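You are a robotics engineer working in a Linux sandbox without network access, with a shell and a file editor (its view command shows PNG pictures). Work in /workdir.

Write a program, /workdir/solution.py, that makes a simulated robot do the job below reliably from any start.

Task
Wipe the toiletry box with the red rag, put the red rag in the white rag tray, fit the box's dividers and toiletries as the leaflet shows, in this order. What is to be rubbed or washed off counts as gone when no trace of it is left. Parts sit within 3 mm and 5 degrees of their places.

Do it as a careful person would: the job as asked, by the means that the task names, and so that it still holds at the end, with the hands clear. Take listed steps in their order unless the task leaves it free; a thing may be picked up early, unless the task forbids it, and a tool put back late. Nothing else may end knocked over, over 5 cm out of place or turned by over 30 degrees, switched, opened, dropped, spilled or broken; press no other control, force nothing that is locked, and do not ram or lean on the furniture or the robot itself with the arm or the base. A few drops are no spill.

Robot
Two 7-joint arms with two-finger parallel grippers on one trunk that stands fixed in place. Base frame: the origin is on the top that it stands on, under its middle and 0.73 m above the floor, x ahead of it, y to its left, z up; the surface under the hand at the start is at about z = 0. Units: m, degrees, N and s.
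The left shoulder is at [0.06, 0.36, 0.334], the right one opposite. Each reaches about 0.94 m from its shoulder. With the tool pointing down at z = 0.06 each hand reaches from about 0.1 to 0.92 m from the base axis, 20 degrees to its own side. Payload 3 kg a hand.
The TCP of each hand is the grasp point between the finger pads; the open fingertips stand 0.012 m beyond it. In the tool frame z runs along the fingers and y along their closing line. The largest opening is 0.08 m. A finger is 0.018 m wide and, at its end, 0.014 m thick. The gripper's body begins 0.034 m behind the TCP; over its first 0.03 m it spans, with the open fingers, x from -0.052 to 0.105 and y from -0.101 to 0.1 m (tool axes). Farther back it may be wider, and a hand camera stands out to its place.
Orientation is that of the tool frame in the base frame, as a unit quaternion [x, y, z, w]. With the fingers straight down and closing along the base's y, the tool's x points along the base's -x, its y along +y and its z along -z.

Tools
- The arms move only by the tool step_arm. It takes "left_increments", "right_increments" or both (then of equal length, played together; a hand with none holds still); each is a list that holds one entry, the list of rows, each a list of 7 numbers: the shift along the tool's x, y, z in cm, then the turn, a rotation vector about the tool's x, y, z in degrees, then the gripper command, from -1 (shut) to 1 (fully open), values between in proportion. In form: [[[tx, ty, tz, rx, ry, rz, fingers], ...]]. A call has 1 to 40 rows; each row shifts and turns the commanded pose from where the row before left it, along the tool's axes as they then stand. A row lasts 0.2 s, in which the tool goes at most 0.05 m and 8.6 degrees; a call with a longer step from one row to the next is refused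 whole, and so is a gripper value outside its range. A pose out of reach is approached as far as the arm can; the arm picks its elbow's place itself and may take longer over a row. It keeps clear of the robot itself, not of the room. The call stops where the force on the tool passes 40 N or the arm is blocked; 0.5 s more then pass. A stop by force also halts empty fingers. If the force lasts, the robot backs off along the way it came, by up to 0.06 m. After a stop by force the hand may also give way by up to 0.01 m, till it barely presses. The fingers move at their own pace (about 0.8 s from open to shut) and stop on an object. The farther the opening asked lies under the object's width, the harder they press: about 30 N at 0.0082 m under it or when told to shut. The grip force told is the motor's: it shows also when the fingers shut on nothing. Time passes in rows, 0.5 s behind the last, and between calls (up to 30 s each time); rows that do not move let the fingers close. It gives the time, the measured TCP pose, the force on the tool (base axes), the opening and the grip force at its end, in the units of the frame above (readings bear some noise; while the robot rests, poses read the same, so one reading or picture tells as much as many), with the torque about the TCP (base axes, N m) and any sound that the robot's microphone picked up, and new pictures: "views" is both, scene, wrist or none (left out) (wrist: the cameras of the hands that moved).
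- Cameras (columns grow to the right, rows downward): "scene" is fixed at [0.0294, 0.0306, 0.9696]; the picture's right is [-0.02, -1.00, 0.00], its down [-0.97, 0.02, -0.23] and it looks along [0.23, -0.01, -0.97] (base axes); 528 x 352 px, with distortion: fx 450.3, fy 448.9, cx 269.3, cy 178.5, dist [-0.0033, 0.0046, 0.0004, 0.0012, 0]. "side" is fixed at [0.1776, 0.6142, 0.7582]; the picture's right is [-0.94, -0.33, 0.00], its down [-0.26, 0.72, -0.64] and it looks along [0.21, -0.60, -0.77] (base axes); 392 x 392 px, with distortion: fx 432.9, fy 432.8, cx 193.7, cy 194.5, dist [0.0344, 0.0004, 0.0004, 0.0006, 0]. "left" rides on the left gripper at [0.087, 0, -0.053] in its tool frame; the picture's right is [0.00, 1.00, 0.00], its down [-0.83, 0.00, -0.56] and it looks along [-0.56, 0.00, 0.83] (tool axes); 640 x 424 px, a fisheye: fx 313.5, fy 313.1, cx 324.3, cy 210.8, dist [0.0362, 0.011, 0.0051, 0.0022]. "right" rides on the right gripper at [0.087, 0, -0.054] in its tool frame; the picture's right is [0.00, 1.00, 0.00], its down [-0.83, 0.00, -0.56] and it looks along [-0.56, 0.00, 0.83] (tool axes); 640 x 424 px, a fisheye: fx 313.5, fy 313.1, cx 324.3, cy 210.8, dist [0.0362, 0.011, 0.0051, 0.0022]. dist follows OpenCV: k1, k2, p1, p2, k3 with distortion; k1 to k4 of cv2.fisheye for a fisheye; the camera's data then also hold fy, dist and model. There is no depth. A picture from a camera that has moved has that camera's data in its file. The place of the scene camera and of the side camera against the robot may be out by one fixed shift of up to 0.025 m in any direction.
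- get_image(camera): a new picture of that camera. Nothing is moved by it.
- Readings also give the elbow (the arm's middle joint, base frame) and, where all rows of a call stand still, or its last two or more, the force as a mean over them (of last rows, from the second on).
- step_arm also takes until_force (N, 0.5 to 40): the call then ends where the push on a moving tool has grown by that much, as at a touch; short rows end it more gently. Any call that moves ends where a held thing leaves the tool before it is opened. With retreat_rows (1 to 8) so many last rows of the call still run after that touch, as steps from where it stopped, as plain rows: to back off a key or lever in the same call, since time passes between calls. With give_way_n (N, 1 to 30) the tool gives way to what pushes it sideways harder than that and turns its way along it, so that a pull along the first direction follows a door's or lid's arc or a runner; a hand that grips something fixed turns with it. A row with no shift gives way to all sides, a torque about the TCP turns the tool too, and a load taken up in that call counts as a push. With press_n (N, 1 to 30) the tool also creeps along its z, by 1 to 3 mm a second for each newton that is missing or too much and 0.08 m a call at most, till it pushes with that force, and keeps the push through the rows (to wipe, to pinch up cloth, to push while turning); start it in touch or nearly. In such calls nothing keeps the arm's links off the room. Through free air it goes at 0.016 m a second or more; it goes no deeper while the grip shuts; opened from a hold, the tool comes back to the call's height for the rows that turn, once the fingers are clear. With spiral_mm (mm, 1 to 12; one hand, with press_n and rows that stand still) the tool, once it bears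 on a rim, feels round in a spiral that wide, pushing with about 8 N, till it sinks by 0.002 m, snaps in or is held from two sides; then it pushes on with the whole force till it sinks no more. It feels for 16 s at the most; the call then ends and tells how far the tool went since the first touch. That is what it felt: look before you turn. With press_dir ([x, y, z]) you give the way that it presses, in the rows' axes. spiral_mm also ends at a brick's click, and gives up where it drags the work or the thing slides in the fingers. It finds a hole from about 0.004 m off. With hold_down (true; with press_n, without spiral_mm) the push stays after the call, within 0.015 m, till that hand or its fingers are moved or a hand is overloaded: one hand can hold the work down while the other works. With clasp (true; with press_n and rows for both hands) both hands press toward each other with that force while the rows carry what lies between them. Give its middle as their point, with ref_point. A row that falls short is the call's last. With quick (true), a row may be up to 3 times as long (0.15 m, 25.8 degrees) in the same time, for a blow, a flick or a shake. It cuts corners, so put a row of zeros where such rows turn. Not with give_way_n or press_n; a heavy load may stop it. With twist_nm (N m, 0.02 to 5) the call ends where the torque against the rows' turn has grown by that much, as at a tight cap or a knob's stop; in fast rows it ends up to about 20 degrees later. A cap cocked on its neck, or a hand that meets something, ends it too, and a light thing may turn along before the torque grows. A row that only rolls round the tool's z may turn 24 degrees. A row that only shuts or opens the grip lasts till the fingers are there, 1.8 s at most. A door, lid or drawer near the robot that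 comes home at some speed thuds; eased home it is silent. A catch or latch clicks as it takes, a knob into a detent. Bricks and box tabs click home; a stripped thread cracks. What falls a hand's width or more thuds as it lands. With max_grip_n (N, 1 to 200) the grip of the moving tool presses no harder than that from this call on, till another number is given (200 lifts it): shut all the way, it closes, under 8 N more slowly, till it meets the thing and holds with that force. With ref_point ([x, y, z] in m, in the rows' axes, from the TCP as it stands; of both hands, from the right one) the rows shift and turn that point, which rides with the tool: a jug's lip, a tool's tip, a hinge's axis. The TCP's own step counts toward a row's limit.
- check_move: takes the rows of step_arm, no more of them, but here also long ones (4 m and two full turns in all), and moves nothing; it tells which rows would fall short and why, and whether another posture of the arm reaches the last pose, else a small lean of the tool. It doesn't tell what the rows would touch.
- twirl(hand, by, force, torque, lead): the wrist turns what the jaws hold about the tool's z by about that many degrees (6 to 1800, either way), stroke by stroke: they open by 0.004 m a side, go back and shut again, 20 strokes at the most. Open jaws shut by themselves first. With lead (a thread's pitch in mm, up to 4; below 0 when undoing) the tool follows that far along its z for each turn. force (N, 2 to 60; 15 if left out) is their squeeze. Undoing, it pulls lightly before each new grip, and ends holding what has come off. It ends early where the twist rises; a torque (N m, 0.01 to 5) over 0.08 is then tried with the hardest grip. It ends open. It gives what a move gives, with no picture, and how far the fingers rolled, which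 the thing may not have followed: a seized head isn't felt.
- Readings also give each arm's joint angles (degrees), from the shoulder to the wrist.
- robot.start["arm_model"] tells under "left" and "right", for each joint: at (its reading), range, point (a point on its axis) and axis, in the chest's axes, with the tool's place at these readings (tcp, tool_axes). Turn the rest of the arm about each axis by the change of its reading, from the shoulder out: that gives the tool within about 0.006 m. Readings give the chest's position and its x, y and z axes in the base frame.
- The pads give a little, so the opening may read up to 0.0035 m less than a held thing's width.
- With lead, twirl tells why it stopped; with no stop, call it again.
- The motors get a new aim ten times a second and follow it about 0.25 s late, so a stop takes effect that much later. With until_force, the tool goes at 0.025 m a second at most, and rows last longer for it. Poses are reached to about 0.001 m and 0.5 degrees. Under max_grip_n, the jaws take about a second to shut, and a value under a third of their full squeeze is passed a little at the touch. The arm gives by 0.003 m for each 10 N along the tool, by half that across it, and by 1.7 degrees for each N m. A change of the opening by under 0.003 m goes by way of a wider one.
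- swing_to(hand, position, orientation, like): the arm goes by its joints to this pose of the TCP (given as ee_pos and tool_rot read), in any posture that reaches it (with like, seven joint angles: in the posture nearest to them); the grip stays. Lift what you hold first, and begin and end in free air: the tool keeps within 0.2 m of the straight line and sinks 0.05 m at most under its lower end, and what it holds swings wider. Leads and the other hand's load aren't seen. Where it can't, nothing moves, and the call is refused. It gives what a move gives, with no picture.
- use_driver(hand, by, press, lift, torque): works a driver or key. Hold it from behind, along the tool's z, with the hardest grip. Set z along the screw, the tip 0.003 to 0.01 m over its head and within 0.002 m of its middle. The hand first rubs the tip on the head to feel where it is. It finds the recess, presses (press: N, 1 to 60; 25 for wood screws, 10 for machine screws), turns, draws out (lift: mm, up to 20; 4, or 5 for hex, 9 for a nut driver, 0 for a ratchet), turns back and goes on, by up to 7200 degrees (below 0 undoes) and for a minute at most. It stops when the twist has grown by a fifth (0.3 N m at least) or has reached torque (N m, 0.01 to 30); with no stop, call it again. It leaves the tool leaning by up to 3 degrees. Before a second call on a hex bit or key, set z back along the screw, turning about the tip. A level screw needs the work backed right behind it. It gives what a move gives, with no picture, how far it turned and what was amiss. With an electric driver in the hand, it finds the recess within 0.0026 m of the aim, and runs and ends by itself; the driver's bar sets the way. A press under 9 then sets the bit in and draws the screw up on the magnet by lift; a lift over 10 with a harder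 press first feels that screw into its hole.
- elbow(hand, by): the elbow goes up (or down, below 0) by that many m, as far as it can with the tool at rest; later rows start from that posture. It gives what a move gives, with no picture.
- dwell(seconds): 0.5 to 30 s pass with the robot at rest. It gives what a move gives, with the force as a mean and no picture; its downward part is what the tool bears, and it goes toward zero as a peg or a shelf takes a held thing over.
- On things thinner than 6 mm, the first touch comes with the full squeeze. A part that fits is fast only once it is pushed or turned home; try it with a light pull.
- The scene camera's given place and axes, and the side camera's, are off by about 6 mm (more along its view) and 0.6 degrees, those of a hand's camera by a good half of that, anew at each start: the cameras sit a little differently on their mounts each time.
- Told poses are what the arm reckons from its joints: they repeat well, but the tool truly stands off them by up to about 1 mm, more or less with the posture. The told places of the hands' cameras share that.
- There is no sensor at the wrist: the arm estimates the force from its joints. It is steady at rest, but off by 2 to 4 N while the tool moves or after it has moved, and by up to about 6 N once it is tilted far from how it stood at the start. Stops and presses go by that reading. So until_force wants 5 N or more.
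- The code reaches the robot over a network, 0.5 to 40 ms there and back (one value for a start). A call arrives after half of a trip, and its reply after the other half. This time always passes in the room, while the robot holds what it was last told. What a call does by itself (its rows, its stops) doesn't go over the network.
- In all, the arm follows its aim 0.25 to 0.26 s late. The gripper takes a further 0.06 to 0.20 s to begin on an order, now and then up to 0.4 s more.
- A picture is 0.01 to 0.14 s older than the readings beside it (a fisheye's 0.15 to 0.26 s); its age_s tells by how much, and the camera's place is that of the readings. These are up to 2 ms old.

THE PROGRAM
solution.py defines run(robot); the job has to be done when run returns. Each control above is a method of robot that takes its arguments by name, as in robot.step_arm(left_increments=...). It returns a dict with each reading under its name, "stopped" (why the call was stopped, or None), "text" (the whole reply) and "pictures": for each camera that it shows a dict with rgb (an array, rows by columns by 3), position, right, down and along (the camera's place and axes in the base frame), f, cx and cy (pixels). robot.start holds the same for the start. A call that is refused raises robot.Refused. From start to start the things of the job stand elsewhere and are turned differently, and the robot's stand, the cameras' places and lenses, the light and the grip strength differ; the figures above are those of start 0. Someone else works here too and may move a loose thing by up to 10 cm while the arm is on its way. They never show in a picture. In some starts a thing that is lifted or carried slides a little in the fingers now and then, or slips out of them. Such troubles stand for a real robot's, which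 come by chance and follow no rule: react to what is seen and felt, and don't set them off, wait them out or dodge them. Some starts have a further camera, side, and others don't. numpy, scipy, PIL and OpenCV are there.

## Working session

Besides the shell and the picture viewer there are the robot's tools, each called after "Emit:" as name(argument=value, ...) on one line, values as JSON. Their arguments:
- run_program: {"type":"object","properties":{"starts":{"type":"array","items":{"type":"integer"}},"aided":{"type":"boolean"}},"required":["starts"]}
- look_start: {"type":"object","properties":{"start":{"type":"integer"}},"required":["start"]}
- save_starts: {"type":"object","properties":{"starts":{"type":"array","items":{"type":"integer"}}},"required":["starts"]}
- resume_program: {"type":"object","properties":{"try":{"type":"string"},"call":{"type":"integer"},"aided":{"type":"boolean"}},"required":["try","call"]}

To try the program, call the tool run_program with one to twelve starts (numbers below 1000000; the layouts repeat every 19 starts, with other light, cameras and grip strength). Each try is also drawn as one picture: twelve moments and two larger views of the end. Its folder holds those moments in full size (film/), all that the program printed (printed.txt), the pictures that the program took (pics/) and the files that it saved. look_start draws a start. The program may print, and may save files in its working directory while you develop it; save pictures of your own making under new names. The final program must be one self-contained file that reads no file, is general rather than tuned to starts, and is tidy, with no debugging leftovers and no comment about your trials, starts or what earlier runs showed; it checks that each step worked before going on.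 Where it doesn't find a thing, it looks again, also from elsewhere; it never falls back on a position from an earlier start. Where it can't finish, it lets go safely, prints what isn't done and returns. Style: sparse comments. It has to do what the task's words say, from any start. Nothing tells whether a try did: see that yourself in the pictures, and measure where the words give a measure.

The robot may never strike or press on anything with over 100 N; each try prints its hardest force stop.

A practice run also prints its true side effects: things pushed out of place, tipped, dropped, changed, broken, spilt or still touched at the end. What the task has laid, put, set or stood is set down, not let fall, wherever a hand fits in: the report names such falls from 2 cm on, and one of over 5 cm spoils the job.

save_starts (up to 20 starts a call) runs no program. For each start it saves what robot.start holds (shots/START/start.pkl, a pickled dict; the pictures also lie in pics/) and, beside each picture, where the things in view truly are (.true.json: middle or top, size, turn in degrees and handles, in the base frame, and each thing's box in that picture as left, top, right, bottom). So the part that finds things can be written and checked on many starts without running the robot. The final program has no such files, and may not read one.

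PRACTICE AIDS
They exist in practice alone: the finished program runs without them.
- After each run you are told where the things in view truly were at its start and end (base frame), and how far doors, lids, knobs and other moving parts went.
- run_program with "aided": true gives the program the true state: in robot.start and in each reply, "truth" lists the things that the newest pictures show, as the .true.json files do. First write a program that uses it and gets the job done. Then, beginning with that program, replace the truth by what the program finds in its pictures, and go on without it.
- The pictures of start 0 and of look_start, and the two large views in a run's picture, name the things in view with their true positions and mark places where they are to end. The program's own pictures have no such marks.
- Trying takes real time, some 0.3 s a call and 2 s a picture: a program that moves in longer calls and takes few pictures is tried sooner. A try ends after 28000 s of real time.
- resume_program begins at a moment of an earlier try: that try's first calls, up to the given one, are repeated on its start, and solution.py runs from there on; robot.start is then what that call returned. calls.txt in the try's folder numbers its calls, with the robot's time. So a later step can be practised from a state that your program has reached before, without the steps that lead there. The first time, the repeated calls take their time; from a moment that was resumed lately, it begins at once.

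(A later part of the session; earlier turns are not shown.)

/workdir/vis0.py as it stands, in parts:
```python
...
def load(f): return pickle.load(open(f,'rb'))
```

```bash
cd /workdir && cat v/layouts.txt && cat fitgeo.py && cat mont.py && ls runs runs/009_start0 runs/002*
```

```text
== 0 [0.5395, 0.1952, 0.3303] [0.4618, -0.2586, 0.3082] [-0.0002, 0.0001, 0.3338] [0.0294 0.0306 0.9696]
   red rag (0.255, 0.262, 0.016) None None 0.033 0.42
   toiletry box (0.232, 0.005, 0.04) [0.23, 0.15, 0.08] 8.0  
   white rag tray (0.39, 0.295, 0.004) [0.168, 0.128] -91.0  
   short divider (0.285, -0.129, 0.03) [0.131, 0.006, 0.044] -7.0  
   short divider (0.281, -0.169, 0.03) [0.131, 0.006, 0.044] -7.0  
   long divider (0.276, -0.209, 0.03) [0.211, 0.006, 0.044] -7.0  
   toner bottle (0.319, -0.285, 0.069) [0.035, 0.035, 0.138] 85.0  
   lotion bottle (0.407, -0.053, 0.055) [0.038, 0.038, 0.11] 87.0  
   balm pot (0.184, -0.281, 0.034) [0.046, 0.046, 0.068] -88.0  
   toiletry leaflet (0.577, 0.017, 0.133) [0.42, 0.193, 0.265] -90.0  
   divider holder (0.281, -0.169, 0.01) [0.1, 0.124, 0.02] -7.0  
   others {'tall side', 'ring peg'}
== 1 [0.4688, 0.4241, 0.3052] [0.5904, -0.1286, 0.3015] [-0.0002, -0.0002, 0.3338] [0.067  0.1752 0.9957]
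   red rag (0.255, 0.312, 0.017) None None 0.033 0.43
   toiletry box (0.203, 0.1, 0.04) [0.23, 0.15, 0.08] 11.0  
   white rag tray (0.385, 0.315, 0.004) [0.168, 0.128] -90.0  
   short divider (0.197, -0.045, 0.03) [0.131, 0.006, 0.044] -9.0  
   short divider (0.191, -0.084, 0.03) [0.131, 0.006, 0.044] -9.0  
   long divider (0.185, -0.124, 0.03) [0.211, 0.006, 0.044] -9.0  
   toner bottle (0.357, -0.242, 0.069) [0.035, 0.035, 0.138] -148.0  
   lotion bottle (0.43, -0.174, 0.055) [0.038, 0.038, 0.11] -163.0  
   balm pot (0.061, -0.218, 0.034) [0.046, 0.046, 0.068] 136.0  
   white rag tray (0.385, 0.315, 0.013) [0.18, 0.14, 0.025] -90.0  
   toiletry leaflet (0.571, 0.152, 0.133) [0.42, 0.193, 0.265] -90.0  
   others {'light switch rocker', 'ring peg'}
== 2 [0.541, 0.2011, 0.347] [0.4703, -0.2198, 0.3268] [0.0, -0.0001, 0.3339] [-0.0987  0.1535  0.9981]
   red rag (0.306, 0.261, 0.017) None None 0.033 0.42
   toiletry box (0.248, 0.027, 0.04) [0.23, 0.15, 0.08] -167.0  
   white rag tray (0.438, 0.26, 0.004) [0.168, 0.128] -90.0  
   short divider (0.329, -0.151, 0.03) [0.131, 0.006, 0.044] -10.0  
   short divider (0.322, -0.19, 0.03) [0.131, 0.006, 0.044] -10.0  
   long divider (0.315, -0.23, 0.03) [0.211, 0.006, 0.044] -10.0  
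   toner bottle (0.471, -0.172, 0.069) [0.035, 0.035, 0.138] 147.0  
   lotion bottle (0.539, -0.286, 0.055) [0.038, 0.038, 0.11] -116.0  
   balm pot (0.33, -0.317, 0.034) [0.046, 0.046, 0.068] -3.0  
   toiletry leaflet (0.629, 0.03, 0.133) [0.42, 0.193, 0.265] -90.0  
   divider holder (0.322, -0.19, 0.01) [0.1, 0.124, 0.02] -10.0  
   white rag tray (0.438, 0.26, 0.013) [0.18, 0.14, 0.025] -90.0  
   others {'tall side', 'ring peg'}
== 3 [0.4897, 0.2644, 0.2876] [0.5321, -0.1129, 0.317] [-0.0001, -0.0001, 0.334] [ 0.1251 -0.0214  1.0315]
   red rag (0.305, 0.262, 0.016) None None 0.033 0.42
   toiletry box (0.268, 0.056, 0.04) [0.23, 0.15, 0.08] -92.0  
   white rag tray (0.441, 0.318, 0.004) [0.168, 0.128] -87.0  
   short divider (0.356, -0.178, 0.03) [0.131, 0.006, 0.044] 1.0  
   short divider (0.356, -0.218, 0.03) [0.131, 0.006, 0.044] 1.0  
   long divider (0.357, -0.258, 0.03) [0.211, 0.006, 0.044] 1.0  
   toner bottle (0.374, -0.097, 0.069) [0.035, 0.035, 0.138] 11.0  
   lotion bottle (0.214, -0.315, 0.055) [0.038, 0.038, 0.11] -128.0  
   balm pot (0.251, -0.111, 0.034) [0.046, 0.046, 0.068] 14.0  
   toiletry leaflet (0.629, 0.03, 0.133) [0.42, 0.193, 0.265] -90.0  
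   white rag tray (0.441, 0.318, 0.013) [0.18, 0.14, 0.025] -87.0  
   divider holder (0.356, -0.218, 0.01) [0.1, 0.124, 0.02] 1.0  
   others {'tall side', 'ring peg'}
== 4 [0.4906, 0.4595, 0.2921] [0.5547, 0.0733, 0.3636] [-0.0001, -0.0, 0.334] [-0.0088  0.1119  1.005 ]
   red rag (0.306, 0.362, 0.016) None None 0.033 0.42
   toiletry box (0.205, 0.142, 0.04) [0.23, 0.15, 0.08] -21.0  
   white rag tray (0.44, 0.357, 0.004) [0.168, 0.128] -92.0  
   short divider (0.234, -0.012, 0.03) [0.131, 0.006, 0.044] 4.0  
   short divider (0.237, -0.052, 0.03) [0.131, 0.006, 0.044] 4.0  
   long divider (0.24, -0.092, 0.03) [0.211, 0.006, 0.044] 4.0  
   toner bottle (0.187, -0.229, 0.069) [0.035, 0.035, 0.138] 48.0  
   lotion bottle (0.396, -0.194, 0.055) [0.038, 0.038, 0.11] 121.0  
   balm pot (0.419, 0.057, 0.034) [0.046, 0.046, 0.068] -70.0  
   toiletry leaflet (0.629, 0.131, 0.133) [0.42, 0.193, 0.265] -90.0  
   white rag tray (0.44, 0.357, 0.013) [0.18, 0.14, 0.025] -92.0  
   others set()
== 5 [0.5182, 0.4273, 0.2709] [0.5744, -0.0058, 0.2584] [0.0001, -0.0, 0.3341] [0.1678 0.1593 0.9842]
   red rag (0.305, 0.362, 0.017) None None 0.033 0.43
   toiletry box (0.366, 0.135, 0.04) [0.23, 0.15, 0.08] 21.0  
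   white rag tray (0.435, 0.365, 0.004) [0.168, 0.128] -90.0  
   short divider (0.358, -0.051, 0.03) [0.131, 0.006, 0.044] -1.0  
   short divider (0.357, -0.091, 0.03) [0.131, 0.006, 0.044] -1.0  
   long divider (0.356, -0.131, 0.03) [0.211, 0.006, 0.044] -1.0  
   toner bottle (0.48, -0.026, 0.069) [0.035, 0.035, 0.138] -172.0  
   lotion bottle (0.474, -0.203, 0.055) [0.038, 0.038, 0.11] 100.0  
   balm pot (0.263, -0.19, 0.034) [0.046, 0.046, 0.068] -92.0  
   toiletry leaflet (0.629, 0.13, 0.133) [0.42, 0.193, 0.265] -90.0  
   white rag tray (0.435, 0.365, 0.013) [0.18, 0.14, 0.025] -90.0  
   divider holder (0.357, -0.091, 0.01) [0.1, 0.124, 0.02] -1.0  
   others {'tall side', 'ring peg'}
== 6 [0.5151, 0.431, 0.3193] [0.5533, -0.0853, 0.2666] [0.0, -0.0001, 0.3339] [-0.106   0.1404  1.0212]
   red rag (0.306, 0.364, 0.014) None None 0.033 0.47
   toiletry box (0.224, 0.108, 0.04) [0.23, 0.15, 0.08] 174.0  
   white rag tray (0.468, 0.399, 0.004) [0.168, 0.128] -109.0  
   short divider (0.288, -0.021, 0.03) [0.131, 0.006, 0.044] -4.0  
   short divider (0.285, -0.061, 0.03) [0.131, 0.006, 0.044] -4.0  
   long divider (0.282, -0.101, 0.03) [0.211, 0.006, 0.044] -4.0  
   toner bottle (0.181, -0.29, 0.069) [0.035, 0.035, 0.138] 129.0  
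   lotion bottle (0.41, 0.125, 0.055) [0.038, 0.038, 0.11] 65.0  
   balm pot (0.233, -0.183, 0.034) [0.046, 0.046, 0.068] 54.0  
   toiletry leaflet (0.57, 0.036, 0.133) [0.42, 0.193, 0.265] -95.0  
   white rag tray (0.468, 0.399, 0.013) [0.18, 0.14, 0.025] -109.0  
   divider holder (0.285, -0.061, 0.01) [0.1, 0.124, 0.02] -4.0  
   others {'tall side', 'ring peg'}
== 7 [0.5055, 0.1483, 0.3641] [0.5036, -0.2029, 0.3193] [-0.0001, 0.0001, 0.3338] [-0.0174  0.0292  0.9854]
   red rag (0.305, 0.262, 0.016) None None 0.033 0.43
   toiletry box (0.239, 0.001, 0.04) [0.23, 0.15, 0.08] -179.0  
   white rag tray (0.442, 0.251, 0.004) [0.168, 0.128] -91.0  
   short divider (0.249, -0.13, 0.03) [0.131, 0.006, 0.044] 5.0  
   short divider (0.252, -0.169, 0.03) [0.131, 0.006, 0.044] 5.0  
   long divider (0.255, -0.209, 0.03) [0.211, 0.006, 0.044] 5.0  
   toner bottle (0.272, -0.288, 0.069) [0.035, 0.035, 0.138] 159.0  
   lotion bottle (0.418, -0.214, 0.055) [0.038, 0.038, 0.11] 14.0  
   balm pot (0.437, -0.104, 0.034) [0.046, 0.046, 0.068] 68.0  
   toiletry leaflet (0.629, 0.03, 0.133) [0.42, 0.193, 0.265] -90.0  
   white rag tray (0.442, 0.251, 0.013) [0.18, 0.14, 0.025] -91.0  
   others {'tall side', 'ring peg'}
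== 8 [0.4825, 0.2057, 0.3123] [0.5212, -0.2245, 0.2634] [0.0, 0.0001, 0.3339] [ 0.0755 -0.1765  0.9815]
   red rag (0.305, 0.262, 0.017) None None 0.033 0.43
   toiletry box (0.308, -0.008, 0.04) [0.23, 0.15, 0.08] 180.0  
   white rag tray (0.435, 0.265, 0.004) [0.168, 0.128] -90.0  
   short divider (0.346, -0.138, 0.03) [0.131, 0.006, 0.044] 10.0  
   short divider (0.352, -0.177, 0.03) [0.131, 0.006, 0.044] 10.0  
   long divider (0.359, -0.217, 0.03) [0.211, 0.006, 0.044] 10.0  
   toner bottle (0.153, -0.164, 0.069) [0.035, 0.035, 0.138] 39.0  
   lotion bottle (0.162, -0.245, 0.055) [0.038, 0.038, 0.11] -120.0  
   balm pot (0.272, -0.311, 0.034) [0.046, 0.046, 0.068] -77.0  
   toiletry leaflet (0.626, 0.003, 0.133) [0.42, 0.193, 0.265] -89.0  
   divider holder (0.352, -0.177, 0.01) [0.1, 0.124, 0.02] 10.0  
   white rag tray (0.435, 0.265, 0.013) [0.18, 0.14, 0.025] -90.0  
   others {'tall side', 'ring peg'}
== 9 [0.5254, 0.4014, 0.2884] [0.5834, -0.0348, 0.3333] [-0.0002, 0.0001, 0.334] [0.1046 0.055  0.9945]
   red rag (0.305, 0.362, 0.017) None None 0.033 0.43
   toiletry box (0.28, 0.119, 0.04) [0.23, 0.15, 0.08] -90.0  
   white rag tray (0.435, 0.365, 0.004) [0.168, 0.128] -90.0  
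   short divider (0.224, -0.056, 0.03) [0.131, 0.006, 0.044] -26.0  
   short divider (0.206, -0.092, 0.03) [0.131, 0.006, 0.044] -26.0  
   long divider (0.189, -0.128, 0.03) [0.211, 0.006, 0.044] -26.0  
   toner bottle (0.362, -0.208, 0.069) [0.035, 0.035, 0.138] 10.0  
   lotion bottle (0.524, -0.155, 0.055) [0.038, 0.038, 0.11] -6.0  
   balm pot (0.373, -0.097, 0.034) [0.046, 0.046, 0.068] -45.0  
   toiletry leaflet (0.624, 0.123, 0.133) [0.42, 0.193, 0.265] -88.0  
   white rag tray (0.435, 0.365, 0.013) [0.18, 0.14, 0.025] -90.0  
   others {'ring peg'}
== 10 [0.4326, 0.5147, 0.2878] [0.6542, 0.015, 0.278] [0.0001, 0.0001, 0.334] [-0.0084 -0.007   1.2998]
   red rag (0.305, 0.362, 0.017) None None 0.033 0.43
   toiletry box (0.255, 0.161, 0.04) [0.23, 0.15, 0.08] 12.0  
   white rag tray (0.435, 0.365, 0.004) [0.168, 0.128] -90.0  
   short divider (0.29, -0.016, 0.03) [0.131, 0.006, 0.044] 1.0  
   short divider (0.291, -0.056, 0.03) [0.131, 0.006, 0.044] 1.0  
   long divider (0.292, -0.096, 0.03) [0.211, 0.006, 0.044] 1.0  
   toner bottle (0.418, -0.198, 0.069) [0.035, 0.035, 0.138] 139.0  
   lotion bottle (0.38, 0.027, 0.055) [0.038, 0.038, 0.11] -83.0  
   balm pot (0.156, -0.159, 0.034) [0.046, 0.046, 0.068] 148.0  
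   toiletry leaflet (0.628, 0.09, 0.133) [0.42, 0.193, 0.265] -90.0  
   white rag tray (0.435, 0.365, 0.013) [0.18, 0.14, 0.025] -90.0  
   others {'address label', 'ring peg', 'label feeder'}
== 11 [0.6199, 0.3126, 0.3393] [0.5284, -0.2175, 0.3226] [-0.0001, -0.0, 0.334] [0.3154 0.1316 1.0493]
   red rag (0.305, 0.262, 0.017) None None 0.033 0.43
   toiletry box (0.319, 0.033, 0.04) [0.23, 0.15, 0.08] -82.0  
   white rag tray (0.435, 0.265, 0.004) [0.168, 0.128] -90.0  
   short divider (0.291, -0.147, 0.03) [0.131, 0.006, 0.044] -9.0  
   short divider (0.284, -0.187, 0.03) [0.131, 0.006, 0.044] -9.0  
   long divider (0.278, -0.226, 0.03) [0.211, 0.006, 0.044] -9.0  
   toner bottle (0.357, -0.314, 0.069) [0.035, 0.035, 0.138] -44.0  
   lotion bottle (0.11, -0.234, 0.055) [0.038, 0.038, 0.11] -32.0  
   balm pot (0.447, -0.221, 0.034) [0.046, 0.046, 0.068] 109.0  
   toiletry leaflet (0.624, 0.009, 0.133) [0.42, 0.193, 0.265] -90.0  
   white rag tray (0.435, 0.265, 0.013) [0.18, 0.14, 0.025] -90.0  
   others {'tall side', 'ring peg'}
== 12 [0.5838, 0.1754, 0.3479] [0.5888, -0.2323, 0.342] [-0.0, 0.0002, 0.3338] [-9.8600e-02  1.0000e-04  1.3191e+00]
   red rag (0.305, 0.262, 0.016) None None 0.033 0.42
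   toiletry box (0.268, 0.004, 0.04) [0.23, 0.15, 0.08] -14.0  
   white rag tray (0.442, 0.291, 0.004) [0.168, 0.128] -94.0  
   short divider (0.238, -0.137, 0.03) [0.131, 0.006, 0.044] 3.0  
   short divider (0.241, -0.177, 0.03) [0.131, 0.006, 0.044] 3.0  
   long divider (0.243, -0.217, 0.03) [0.211, 0.006, 0.044] 3.0  
   toner bottle (0.458, -0.17, 0.069) [0.035, 0.035, 0.138] -83.0  
   lotion bottle (0.452, -0.242, 0.055) [0.038, 0.038, 0.11] -95.0  
   balm pot (0.192, -0.289, 0.034) [0.046, 0.046, 0.068] -60.0  
   toiletry leaflet (0.623, -0.035, 0.133) [0.42, 0.193, 0.265] -91.0  
   white rag tray (0.442, 0.291, 0.013) [0.18, 0.14, 0.025] -94.0  
   others {'tall side', 'ring peg', 'cubby leaflet'}
== 13 [0.5291, 0.327, 0.3129] [0.5018, -0.2004, 0.356] [-0.0, 0.0002, 0.334] [0.0669 0.1477 1.0718]
   red rag (0.305, 0.262, 0.017) None None 0.033 0.43
   toiletry box (0.214, 0.042, 0.04) [0.23, 0.15, 0.08] -138.0  
   white rag tray (0.435, 0.265, 0.004) [0.168, 0.128] -90.0  
   short divider (0.297, -0.142, 0.03) [0.131, 0.006, 0.044] 0.0  
   short divider (0.297, -0.182, 0.03) [0.131, 0.006, 0.044] 0.0  
   long divider (0.296, -0.222, 0.03) [0.211, 0.006, 0.044] 0.0  
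   toner bottle (0.485, -0.057, 0.069) [0.035, 0.035, 0.138] -109.0  
   lotion bottle (0.504, -0.311, 0.055) [0.038, 0.038, 0.11] -163.0  
   balm pot (0.408, -0.281, 0.034) [0.046, 0.046, 0.068] -10.0  
   white rag tray (0.435, 0.265, 0.013) [0.18, 0.14, 0.025] -90.0  
   toiletry leaflet (0.627, 0.049, 0.133) [0.42, 0.193, 0.265] -89.0  
   divider holder (0.297, -0.182, 0.01) [0.1, 0.124, 0.02] 0.0  
   others {'light switch rocker', 'ring peg', 'tall side'}
== 14 [0.5517, 0.0954, 0.2606] [0.4837, -0.3973, 0.327] [-0.0, -0.0002, 0.334] [-0.0658  0.0703  0.9719]
   red rag (0.255, 0.162, 0.017) None None 0.033 0.43
   toiletry box (0.198, -0.045, 0.04) [0.23, 0.15, 0.08] -83.0  
   white rag tray (0.385, 0.165, 0.004) [0.168, 0.128] -90.0  
   short divider (0.258, -0.24, 0.03) [0.131, 0.006, 0.044] 28.0  
   short divider (0.277, -0.275, 0.03) [0.131, 0.006, 0.044] 28.0  
   long divider (0.296, -0.31, 0.03) [0.211, 0.006, 0.044] 28.0  
   toner bottle (0.351, -0.123, 0.069) [0.035, 0.035, 0.138] 145.0  
   lotion bottle (0.132, -0.22, 0.055) [0.038, 0.038, 0.11] 76.0  
   balm pot (0.441, -0.35, 0.034) [0.046, 0.046, 0.068] -8.0  
   toiletry leaflet (0.571, -0.048, 0.133) [0.42, 0.193, 0.265] -91.0  
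   white rag tray (0.385, 0.165, 0.013) [0.18, 0.14, 0.025] -90.0  
   others {'light switch rocker', 'ring peg', 'tall side'}
== 15 [0.5854, 0.24, 0.3305] [0.5854, -0.2081, 0.2621] [-0.0003, -0.0001, 0.3342] [ 0.0801 -0.0273  0.9998]
   red rag (0.305, 0.262, 0.016) None None 0.033 0.43
   toiletry box (0.27, 0.03, 0.04) [0.23, 0.15, 0.08] -92.0  
   white rag tray (0.446, 0.243, 0.004) [0.168, 0.128] -91.0  
   short divider (0.278, -0.149, 0.03) [0.131, 0.006, 0.044] 4.0  
   short divider (0.281, -0.189, 0.03) [0.131, 0.006, 0.044] 4.0  
   long divider (0.284, -0.228, 0.03) [0.211, 0.006, 0.044] 4.0  
   toner bottle (0.424, -0.172, 0.069) [0.035, 0.035, 0.138] 43.0  
   lotion bottle (0.497, -0.207, 0.055) [0.038, 0.038, 0.11] -178.0  
   balm pot (0.344, -0.302, 0.034) [0.046, 0.046, 0.068] -126.0  
   toiletry leaflet (0.631, 0.079, 0.133) [0.42, 0.193, 0.265] -90.0  
   white rag tray (0.446, 0.243, 0.013) [0.18, 0.14, 0.025] -91.0  
   divider holder (0.281, -0.189, 0.01) [0.1, 0.124, 0.02] 4.0  
   others {'tall side', 'ring peg'}
== 16 [0.5551, 0.3082, 0.3371] [0.4902, -0.1946, 0.3001] [0.0002, 0.0001, 0.334] [-0.0324 -0.0635  1.0098]
   red rag (0.305, 0.262, 0.017) None None 0.033 0.43
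   toiletry box (0.258, 0.046, 0.04) [0.23, 0.15, 0.08] -96.0  
   white rag tray (0.435, 0.265, 0.004) [0.168, 0.128] -90.0  
   short divider (0.35, -0.14, 0.03) [0.131, 0.006, 0.044] -24.0  
   short divider (0.334, -0.177, 0.03) [0.131, 0.006, 0.044] -24.0  
   long divider (0.318, -0.213, 0.03) [0.211, 0.006, 0.044] -24.0  
   toner bottle (0.414, -0.041, 0.069) [0.035, 0.035, 0.138] -22.0  
   lotion bottle (0.463, -0.29, 0.055) [0.038, 0.038, 0.11] 54.0  
   balm pot (0.334, -0.314, 0.034) [0.046, 0.046, 0.068] -97.0  
   divider holder (0.334, -0.177, 0.01) [0.1, 0.124, 0.02] -24.0  
   toiletry leaflet (0.629, 0.03, 0.133) [0.42, 0.193, 0.265] -90.0  
   white rag tray (0.435, 0.265, 0.013) [0.18, 0.14, 0.025] -90.0  
   others {'tall side', 'ring peg'}
== 17 [0.5125, 0.4671, 0.3027] [0.5132, 0.0463, 0.3542] [0.0001, -0.0001, 0.334] [ 0.006  -0.128   1.0243]
   red rag (0.255, 0.362, 0.017) None None 0.033 0.43
   toiletry box (0.235, 0.121, 0.04) [0.23, 0.15, 0.08] -87.0  
   white rag tray (0.385, 0.365, 0.004) [0.168, 0.128] -90.0  
   short divider (0.13, -0.038, 0.03) [0.131, 0.006, 0.044] -1.0  
   short divider (0.129, -0.078, 0.03) [0.131, 0.006, 0.044] -1.0  
   long divider (0.129, -0.118, 0.03) [0.211, 0.006, 0.044] -1.0  
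   toner bottle (0.372, 0.101, 0.069) [0.035, 0.035, 0.138] -130.0  
   lotion bottle (0.287, -0.077, 0.055) [0.038, 0.038, 0.11] -106.0  
   balm pot (0.457, -0.174, 0.034) [0.046, 0.046, 0.068] 133.0  
   toiletry leaflet (0.573, 0.106, 0.133) [0.42, 0.193, 0.265] -88.0  
   white rag tray (0.385, 0.365, 0.013) [0.18, 0.14, 0.025] -90.0  
   others set()
== 18 [0.4745, 0.4752, 0.3054] [0.6316, -0.0695, 0.3056] [-0.0001, 0.0001, 0.334] [-0.037  -0.0515  1.2922]
   red rag (0.305, 0.361, 0.017) None None 0.033 0.42
   toiletry box (0.329, 0.133, 0.04) [0.23, 0.15, 0.08] -8.0  
   white rag tray (0.441, 0.355, 0.004) [0.168, 0.128] -88.0  
   short divider (0.263, -0.024, 0.03) [0.131, 0.006, 0.044] -11.0  
   short divider (0.255, -0.063, 0.03) [0.131, 0.006, 0.044] -11.0  
   long divider (0.248, -0.102, 0.03) [0.211, 0.006, 0.044] -11.0  
   toner bottle (0.413, -0.02, 0.069) [0.035, 0.035, 0.138] -114.0  
   lotion bottle (0.366, -0.19, 0.055) [0.038, 0.038, 0.11] 169.0  
   balm pot (0.165, -0.196, 0.034) [0.046, 0.046, 0.068] 119.0  
   toiletry leaflet (0.629, 0.127, 0.133) [0.42, 0.193, 0.265] -91.0  
   white rag tray (0.441, 0.355, 0.013) [0.18, 0.14, 0.025] -88.0  
   others {'address label', 'ring peg'}
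from vis1 import *
D='runs/002_start0/'
names=[('e_box_top','left'),('e_box_top2','left'),('e_box_obl0','left'),('e_box_obl1','left'),('e_rag','left'),('e_div_top','right'),('e_box_obl2','right'),('e_div_obl','right')]
sh=[Shot(load(D+n+'.pkl')['pic'],h) for n,h in names]
g=dict(G0); pose=np.array([.232,.005,np.radians(8),0]); m={'left':np.zeros(6),'right':np.zeros(6)}; d=np.zeros((len(sh),6))
keys=['T','Li','Wi','H','F','S','sw','bias','W']
def apply(x,free):
    gg=dict(g)
    if free: gg.update({k:g[k]+x[16+6*len(sh)+i]*1e-3 for i,k in enumerate(keys)})
    for i,s in enumerate(sh): s.set(m[s.hand]+x[4:10]*1e-3 if s.hand=='left' else m[s.hand]+x[10:16]*1e-3, d[i]+x[16+6*i:22+6*i]*1e-3)
    return gg,pose+x[:4]*1e-3
for it,rng in enumerate([8,6,4,3,2,2,1.5,1.5]):
    free=it>=2
    x0=np.zeros(16+6*len(sh)+len(keys)); apply(x0,False)
    P,T,B,tag,face,sol=boxmodel(g); R=rz(pose[2]); t=np.array([pose[0],pose[1],pose[3]]); obs=[]
    for s in sh:
        c=(s.p-t)@R; vis=~hidden(P,c,sol)&(((c-P)*face).sum(1)>=-.004*np.abs(face).sum(1))
        if it<2: vis&=tag<2
        u,n,ok=measure(s,P@R.T+t,T@R.T,B@R.T,rng); k=np.flatnonzero(ok&vis); obs.append((k,u[k],n[k]))
    def res(x):
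        gg,p=apply(x,free); PW=(boxmodel(gg)[0] if (free and np.any(x[-len(keys):])) else P)@rz(p[2]).T+[p[0],p[1],p[3]]
        r=[(((s.project(PW[k])-u)*n).sum(1)-gg['bias']*100)/.3 for s,(k,u,n) in zip(sh,obs)]
        r=[np.sign(a)*np.sqrt(np.log1p(a*a)*2) for a in r]
        r+=[(m['left']*1e3+x[4:10])/[3.5,3.5,3.5,6,6,6],(m['right']*1e3+x[10:16])/[3.5,3.5,3.5,6,6,6],((d*1e3+x[16:16+6*len(sh)].reshape(-1,6))/[.4,.4,.4,1,1,1]).ravel(),[p[3]/.001],x[-len(keys):]*.01]
        return np.concatenate(r)
    x=least_squares(res,x0,max_nfev=8).x
    gg,pose2=apply(x,free); rr=res(x); g=gg; pose=pose2; m['left']=m['left']+x[4:10]*1e-3; m['right']=m['right']+x[10:16]*1e-3; d=d+x[16:16+6*len(sh)].reshape(-1,6)*1e-3
    print(it,np.round(pose*1e3,2),np.degrees(pose[2]),{k:round(v*1e3,2) for k,v in g.items()},np.median(abs(rr))*.3/1.41,[len(o[0]) for o in obs])
print({k:np.round(v*1e3,2) for k,v in m.items()}); print(np.round(d*1e3,2))
pickle.dump((m,pose,g),open('v/geo.pkl','wb'))
ims=[]
for s,(k,u,n) in zip(sh,obs):
    im=cv2.resize(s.rgb[:,:,::-1],None,fx=1.5,fy=1.5,interpolation=cv2.INTER_CUBIC); PW=boxmodel(g)[0]@rz(pose[2]).T+[pose[0],pose[1],pose[3]]; e=((s.project(PW[k])-u)*n).sum(1)
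    print([(int(t),round(float(np.median(e[tag[k]==t])),2),round(float(np.median(abs(e[tag[k]==t]))),2)) for t in np.unique(tag[k])])
    for a,b in zip(u,e): cv2.circle(im,tuple(np.int32((a+.5)*1.5)),1,(0,255,0) if abs(b)<.5 else (0,0,255),-1)
    ims.append(im)
cv2.imwrite('v/m.png',np.vstack([np.hstack([ims[1],ims[3]]),np.hstack([ims[5],ims[6]])]))
import sys,cv2,numpy as np
# mont.py out cols scale files...
out,cols,sc=sys.argv[1],int(sys.argv[2]),float(sys.argv[3])
ims=[]
for f in sys.argv[4:]:
    im=cv2.imread(f); im=cv2.resize(im,None,fx=sc,fy=sc,interpolation=cv2.INTER_CUBIC if sc>1 else cv2.INTER_AREA)
    cv2.putText(im,f.split('/')[-1][:-4],(4,14),0,0.45,(0,255,255),1); ims.append(im)
H=max(i.shape[0] for i in ims);W=max(i.shape[1] for i in ims)
ims=[cv2.copyMakeBorder(i,0,H-i.shape[0],0,W-i.shape[1],0) for i in ims]
while len(ims)%cols: ims.append(ims[0]*0)
cv2.imwrite(out,np.vstack([np.hstack(ims[i:i+cols]) for i in range(0,len(ims),cols)]))
runs:
002_start0
003_start0
004_start0
005_start0
006_start0
007_start0
008_start0
009_start0

runs/002_start0:
calls.txt
e_box_obl0.pkl
e_box_obl0.png
e_box_obl1.pkl
e_box_obl1.png
e_box_obl2.pkl
e_box_obl2.png
e_box_top.pkl
e_box_top.png
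e_box_top2.pkl
e_box_top2.png
e_div_obl.pkl
e_div_obl.png
e_div_top.pkl
e_div_top.png
e_leaf.pkl
e_leaf.png
e_leaf2.pkl
e_leaf2.png
e_leaf3.pkl
e_leaf3.png
e_rag.pkl
e_rag.png
e_scene.pkl
e_scene.png
film
film.png
pics
printed.txt
solution.py

runs/009_start0:
calls.txt
film
film.png
pics
printed.txt
solution.py
t0.pkl
t0.png
t1.pkl
t1.png
t2.pkl
t2.png
t3.pkl
t3.png
```

```bash
cd /workdir && python3 mont.py v/m.png 2 1.0 runs/009_start0/t0.png runs/009_start0/t1.png runs/009_start0/t2.png runs/009_start0/t3.png && python3 mont.py v/m2.png 2 1.0 runs/002_start0/e_leaf.png runs/002_start0/e_box_top.png runs/002_start0/e_rag.png runs/002_start0/e_div_obl.png && cat ex5_body.py ex6_body.py
```

```text
B=np.array([0.2325,0.0045,0]); psi=8
RB=Rot.from_euler('z',psi,degrees=True).as_matrix()
def bx(x,y,z): return B+RB@np.array([x,y,z])
def lookbox(r,name):
    p,Q=r.pose('left')
    r.go('left',[p[0],p[1],0.18],Q,step=0.03)
    r.go('left',[0.36,0.22,0.2],down(-82,10))
    r.camto('right',bx(0,-0.02,0.27),down(98,30),name)
    r.go('right',[0.4,-0.3,0.3],down(60))
def stroke(r,pts,Q,f,step=0.01):
    r.path('left',[(bx(0,0,0.16),Q),(bx(0,0,0.05),Q)],step=0.03)
    r.go('left',bx(0,0,0.01),Q,until_force=6)
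    z=r.pose('left')[0][2]
    r.path('left',[(bx(x,y,z),Q) for x,y in pts],step=step,press_n=f)
    print(r.last['text'].split('right_ee')[0])
def run(robot):
    r=R(robot)
    Q=down(-25,22)
    r.go('left',[0.262,0.262,0.08],Q,g=0.6)
    r.go('left',[0.262,0.262,0.035],Q)
    r.go('left',[0.262,0.262,0.005],Q,until_force=6)
    r.last=robot.step_arm(left_increments=[[[0,0,0,0,0,0,-1]]*7],press_n=4,press_dir=list(Q.T@[0,0,-1])); r.g['left']=-1
    r.go('left',[0.28,0.24,0.16],Q,step=0.02)
    r.go('left',bx(0,0,0.16),down(-82,8),step=0.03,still=2)
    r.snap('left','a3'); t=r.snap('side','a3s'); print([x for x in t['truth'] if x['name']=='red rag'])
    stroke(r,[(0.06,0)],down(-82,8),5)
    r.snap('left','a4'); t=r.snap('side','a4s'); print([x for x in t['truth'] if x['name'] in('red rag','toiletry box')])
    lookbox(r,'a5')
B=np.array([0.2309,0.005,0]); psi=7.7
RB=Rot.from_euler('z',psi,degrees=True).as_matrix()
def bx(x,y,z): return B+RB@np.array([x,y,z])
def lookbox(r,name):
    p,Q=r.pose('left')
    r.path('left',[([p[0],p[1],0.17],Q),([0.38,0.40,0.2],down(-60,10))],step=0.045)
    r.camto('right',bx(0,0,0.22),down(98,34),name)
    r.go('right',[0.36,-0.3,0.25],down(90,20))
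def stroke(r,pts,Q,f,step=0.02):
    r.path('left',[(bx(0,0,0.16),Q),(bx(0,0,0.035),Q)],step=0.045)
    r.go('left',bx(0,0,0.01),Q,until_force=6)
    z=r.pose('left')[0][2]
    for x,y in pts:
        r.go('left',bx(x,y,r.pose('left')[0][2]),Q,step=step,press_n=f)
def run(robot):
    r=R(robot); r.g['left']=-1
    lookbox(r,'b0')
    for i in range(3):
        stroke(r,[(0.075,0),(-0.075,0),(0,0)] if i==0 else [(0,-0.025),(0.08,-0.025),(-0.08,-0.025),(-0.08,0.025),(0.08,0.025),(0.08,0),(0,0)],down(-82.3,8),6)
        t=r.snap('side','s%d'%i); print([x for x in t['truth'] if x['name'] in('red rag','toiletry box')])
        lookbox(r,'b%d'%(i+1))
```

View /workdir/v/m.png

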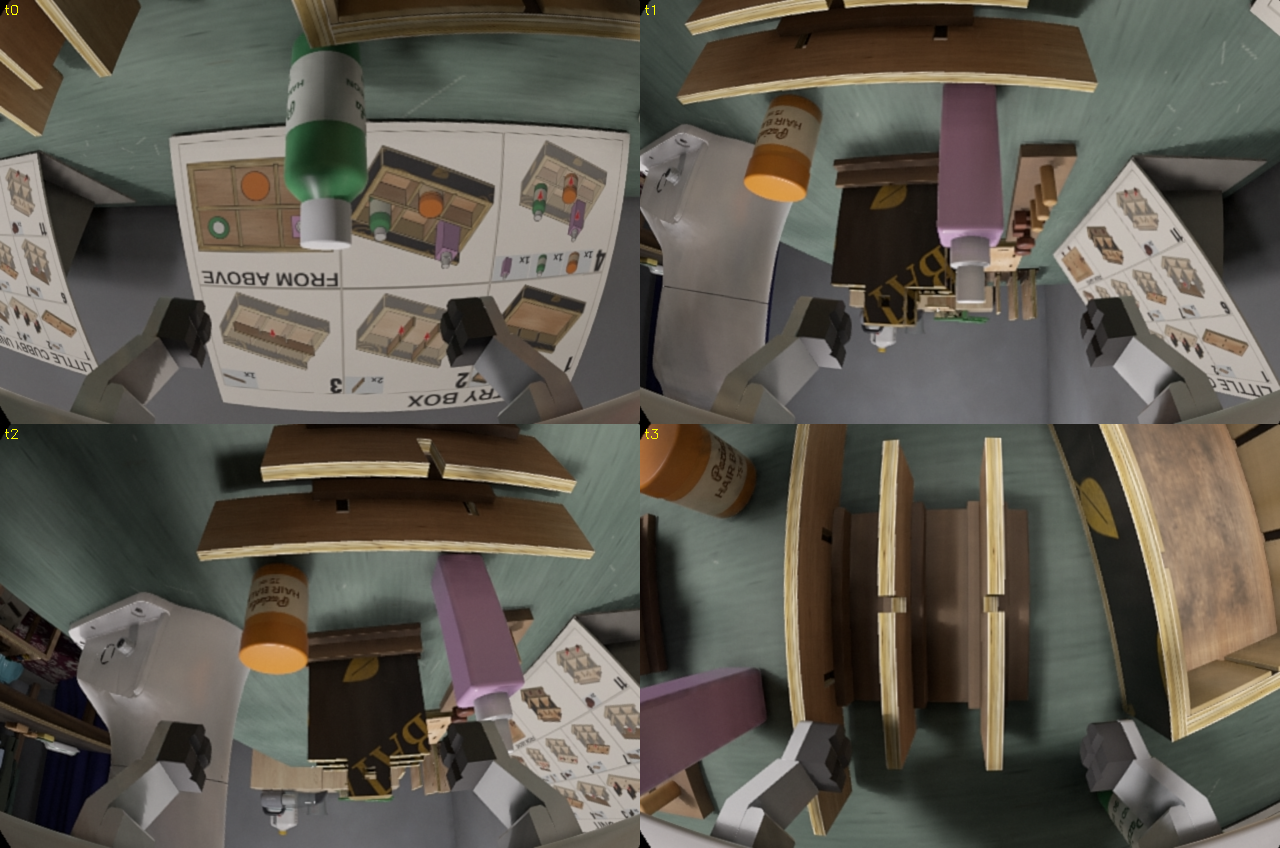

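View /workdir/v/m2.png

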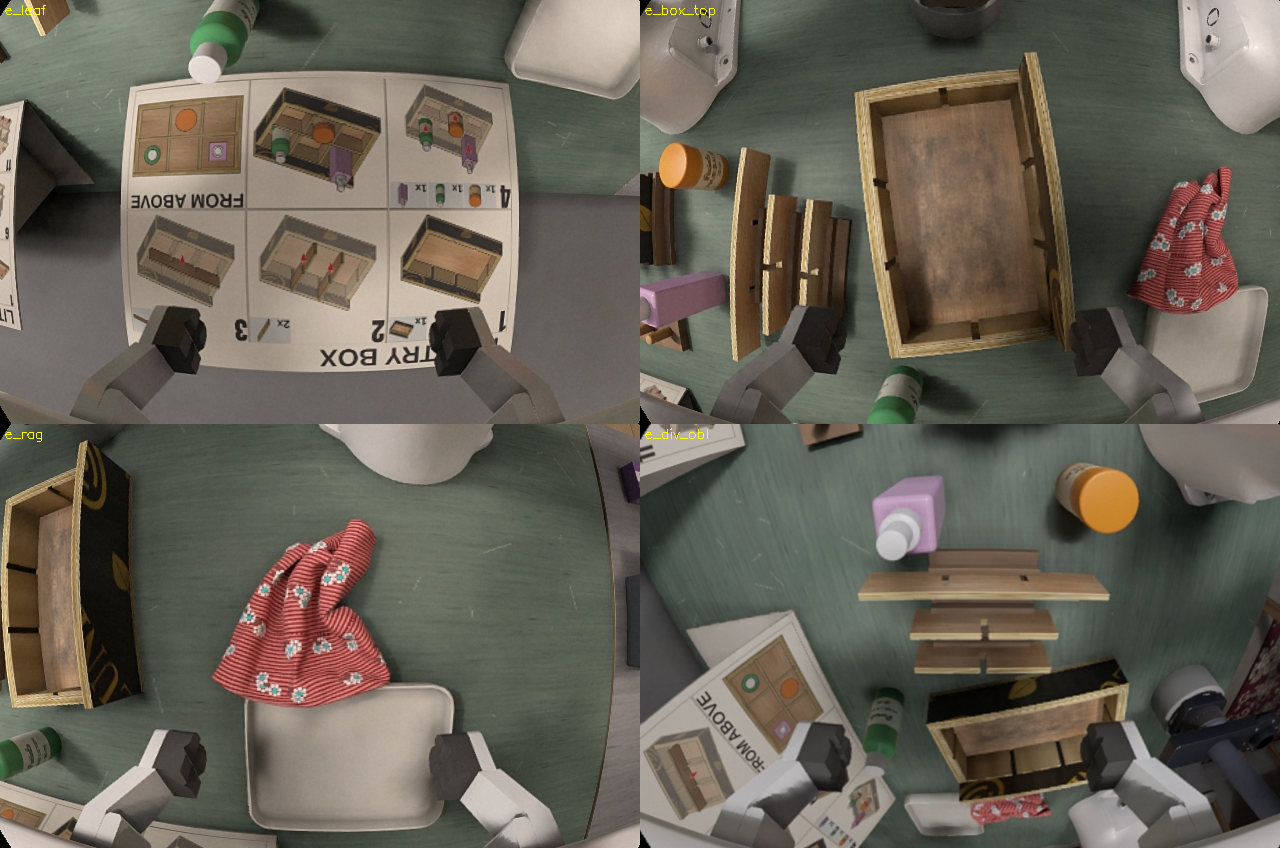

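```bash
cd /workdir && python3 -c "
import pickle,numpy as np
s=pickle.load(open('shots/0/start.pkl','rb'))
print([k for k in s]); print(s['arm_model'])
print({k:v for k,v in s['pictures']['left'].items() if k!='rgb'})
print(s['chest position'] if 'chest position' in s else '')
"; grep -h ' J ' runs/002_start0/printed.txt runs/009_start0/printed.txt | cut -c1-220 | head -30; python3 mont.py v/m.png 4 0.5 $(for i in 1 2 3 5 6 9 10 11 13 14 17 18; do ls shots/$i/pics/*right.png; done)
```

```text
['stopped', 'text', 'clock', 'left_ee_pos', 'left_tool_rot', 'left_force', 'left_moment', 'left_gripper_width', 'left_finger_force', 'left_joint angles', 'left_elbow', 'right_ee_pos', 'right_tool_rot', 'right_force', 'right_moment', 'right_gripper_width', 'right_finger_force', 'right_joint angles', 'right_elbow', 'chest position', 'chest axes', 'pictures', 'arm_model']
{'left': {'at': [12.7, -6.76, 6.08, 126.69, 0.82, 59.98, 18.3], 'range': [[-164.0, 164.0], [-99.0, 99.0], [-164.0, 164.0], [6.0, 174.0], [-164.0, 164.0], [-33.0, 179.0], [-209.0, 119.0]], 'point': [[0.06, 0.36, 0.0], [0.06, 0.36, 0.0], [0.0237, 0.3682, 0.3138], [0.1013, 0.3417, 0.3235], [0.4558, 0.2231, 0.2031], [0.4558, 0.2231, 0.2031], [0.5394, 0.1954, 0.0962]], 'axis': [[0.0, 0.0, -1.0], [0.2199, 0.9755, 0.0], [0.1148, -0.0259, -0.9931], [0.3212, 0.9469, 0.0125], [-0.8223, 0.2724, 0.4996], [0.3144, 0.9493, 0.0], [-0.0009, 0.0003, 1.0]], 'slides': [False, False, False, False, False, False, False], 'tcp': [0.5395, 0.1953, -0.0038], 'tool_axes': [[-1.0, 0.0005, -0.0009], [0.0005, 1.0, -0.0003], [0.0009, -0.0003, -1.0]]}, 'right': {'at': [5.41, -21.82, 8.42, 145.05, 3.72, 56.53, 11.2], 'range': [[-164.0, 164.0], [-99.0, 99.0], [-164.0, 164.0], [6.0, 174.0], [-164.0, 164.0], [-33.0, 179.0], [-209.0, 119.0]], 'point':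 [[0.06, -0.36, 0.0], [0.06, -0.36, 0.0], [-0.0569, -0.3711, 0.2934], [0.0174, -0.3519, 0.3237], [0.3753, -0.2757, 0.1812], [0.3753, -0.2757, 0.1812], [0.4618, -0.2586, 0.0743]], 'axis': [[0.0, 0.0, 1.0], [-0.0943, 0.9955, 0.0], [-0.37, -0.035, 0.9284], [-0.2287, 0.972, -0.0544], [0.8191, 0.1619, -0.5503], [-0.1941, 0.981, -0.0003], [0.0014, 0.0, -1.0]], 'slides': [False, False, False, False, False, False, False], 'tcp': [0.4619, -0.2586, -0.0257], 'tool_axes': [[-1.0, 0.0001, -0.0014], [0.0001, 1.0, 0.0], [0.0014, 0.0, -1.0]]}}
{'position': array([0.4524, 0.1969, 0.3818]), 'right': array([ 5.0e-04,  1.0e+00, -1.5e-03]), 'down': array([8.260e-01, 4.000e-04, 5.635e-01]), 'along': array([ 0.5635, -0.0015, -0.826 ]), 'f': 313.5, 'cx': 324.3, 'cy': 210.8, 'fy': 313.1, 'dist': array([0.0362, 0.011 , 0.0051, 0.0022]), 'model': 'fisheye', 'age_s': 0.217}
[-0.0002, 0.0001, 0.3338]
left t 2.8 to [0.2745 0.005  0.2074] err mm [ 0.   0.4 -0.3] deg 0.18 F [-1.5, 1.0, -0.7] w 0.08 J [27.8, 1.3, 20.9, 136.5, 26.4, 68.6, 33.2] 
left t 4.1 to [0.2745 0.005  0.1274] err mm [ 0.  -0.1 -0. ] deg 0.14 F [-1.7, 0.0, 0.4] w 0.08 J [28.6, 11.9, 21.1, 138.0, 25.5, 56.9, 30.9] 
left t 6.0 to [0.207 0.005 0.167] err mm [ 0.5 -0.1  0.2] deg 0.16 F [0.3, 0.6, 0.0] w 0.08 J [36.9, -11.7, 32.8, 158.5, 11.9, 31.7, 59.0] 
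left t 9.1 to [0.2321 0.0438 0.167 ] err mm [-0.5 -0.  -0.4] deg 0.36 F [-1.7, 1.0, 0.1] w 0.08 J [46.7, -14.5, 16.5, 163.1, 7.9, 30.9, -25.8] 
left t 12.3 to [0.4012 0.02   0.2687] err mm [ 0.6 -0.5 -0.3] deg 0.12 F [-1.0, 0.4, 0.4] w 0.08 J [7.3, -15.7, 40.8, 148.0, -17.6, 28.4, 62.9] 
left t 14.0 to [ 0.4799 -0.08    0.2   ] err mm [-0.3 -0.4 -0.2] deg 0.19 F [-1.4, 1.0, 1.2] w 0.08 J [8.1, 20.9, 41.6, 120.8, -48.4, 39.0, 83.5] 
left t 15.9 to [0.4799 0.08   0.2   ] err mm [ 0.   0.5 -0.2] deg 0.40 F [-1.3, -0.4, 1.7] w 0.08 J [-7.3, 0.4, 40.3, 145.1, -31.8, 20.6, 61.3] 
left t 18.3 to [0.3225 0.27   0.1874] err mm [ 0.4 -0.1  0.8] deg 0.24 F [-1.4, 0.6, 0.6] w 0.08 J [-6.1, -13.0, 20.6, 154.0, 12.1, 72.0, 5.5] 
right t 20.4 to [ 0.3225 -0.17    0.1874] err mm [ 0.2 -0.1  0.1] deg 0.17 F [0.5, 0.1, 1.2] w 0.08 J [13.5, -6.6, 14.4, 148.1, 17.5, 70.1, 16.9] 
right t 24.0 to [ 0.2079 -0.0338  0.187 ] err mm [ 0.  -0.2  1.1] deg 0.41 F [1.1, 0.4, 2.6] w 0.08 J [41.2, -19.9, 27.1, 162.2, 15.5, 36.8, -43.7] 
right t 26.2 to [ 0.2906 -0.2436  0.227 ] err mm [-0.4  0.5 -0.8] deg 0.41 F [-1.3, 0.8, 2.5] w 0.08 J [-12.1, -63.3, 47.9, 173.6, 46.0, 67.7, -90.2] 
left t 2.1 to [0.45 0.45 0.33] err mm [-0.7  0.3 -0.1] deg 0.16 F [-0.6, -0.6, 0.2] w 0.08 J [-0.6, -26.3, -11.7, 145.3, -5.8, 60.6, -8.3] 
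right t 4.6 to [0.3 0.  0.2] err mm [-0.2 -0.2  0.1] deg 0.15 F [-0.8, 0.9, 0.2] w 0.08 J [30.3, -8.1, 26.5, 149.0, 6.0, 38.3, -8.1] 
right t 26.1 to [ 0.3  -0.05  0.25] err mm [ 0.   0.3 -0.5] deg 0.25 F [-1.9, 0.9, 2.2] w 0.08 J [25.4, -30.9, 34.2, 164.6, 10.9, 26.1, 28.9] 
right t 28.0 to [ 0.3703 -0.0488  0.1453] err mm [ 0.8 -0.3  1.4] deg 0.38 F [-0.2, 0.8, 1.0] w 0.08 J [-37.3, -39.1, 99.0, 160.7, -1.7, -0.9, 75.4] 
right t 29.8 to [ 0.3  -0.05  0.27] err mm [ 0.1 -0.8 -0.9] deg 0.28 F [0.0, 0.8, 1.3] w 0.08 J [16.7, -27.3, 35.5, 151.6, 19.7, 52.9, 37.1] 
right t 32.7 to [ 0.42 -0.1   0.27] err mm [-0.4  1.3  1.4] deg 0.30 F [-1.6, -0.5, 0.7] w 0.08 J [-12.5, -19.4, 47.7, 142.4, 17.9, 52.2, 112.5] 
right t 34.6 to [ 0.3211 -0.2113  0.1565] err mm [ 1.2 -1.   0.1] deg 0.57 F [0.3, 0.4, 0.5] w 0.08 J [-34.5, -49.0, 86.6, 156.8, 27.3, 60.8, 111.7] 
right t 36.1 to [ 0.42 -0.1   0.27] err mm [ 0.3 -0.3 -0.5] deg 0.41 F [0.8, 0.2, 1.6] w 0.08 J [-36.9, -36.9, 69.0, 140.3, 39.5, 61.8, 96.2] 
right t 38.4 to [ 0.2324 -0.1997  0.1487] err mm [ 0.4 -0.4 -0.5] deg 0.44 F [0.2, 2.3, 1.3] w 0.08 J [-12.7, -68.1, 83.2, 166.5, 53.2, 76.6, 108.4] 
right t 40.8 to [ 0.36 -0.1   0.27] err mm [ 1.   0.3 -0.4] deg 0.35 F [0.3, -0.7, 0.7] w 0.08 J [-26.8, -40.1, 60.1, 146.0, 46.3, 70.4, 43.3] 
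right t 43.1 to [ 0.3335 -0.146   0.0806] err mm [ 0.5 -0.2 -0. ] deg 0.34 F [0.4, -1.1, 0.7] w 0.08 J [-85.4, -22.3, 119.7, 146.6, 45.6, 58.6, 2.1] 
```

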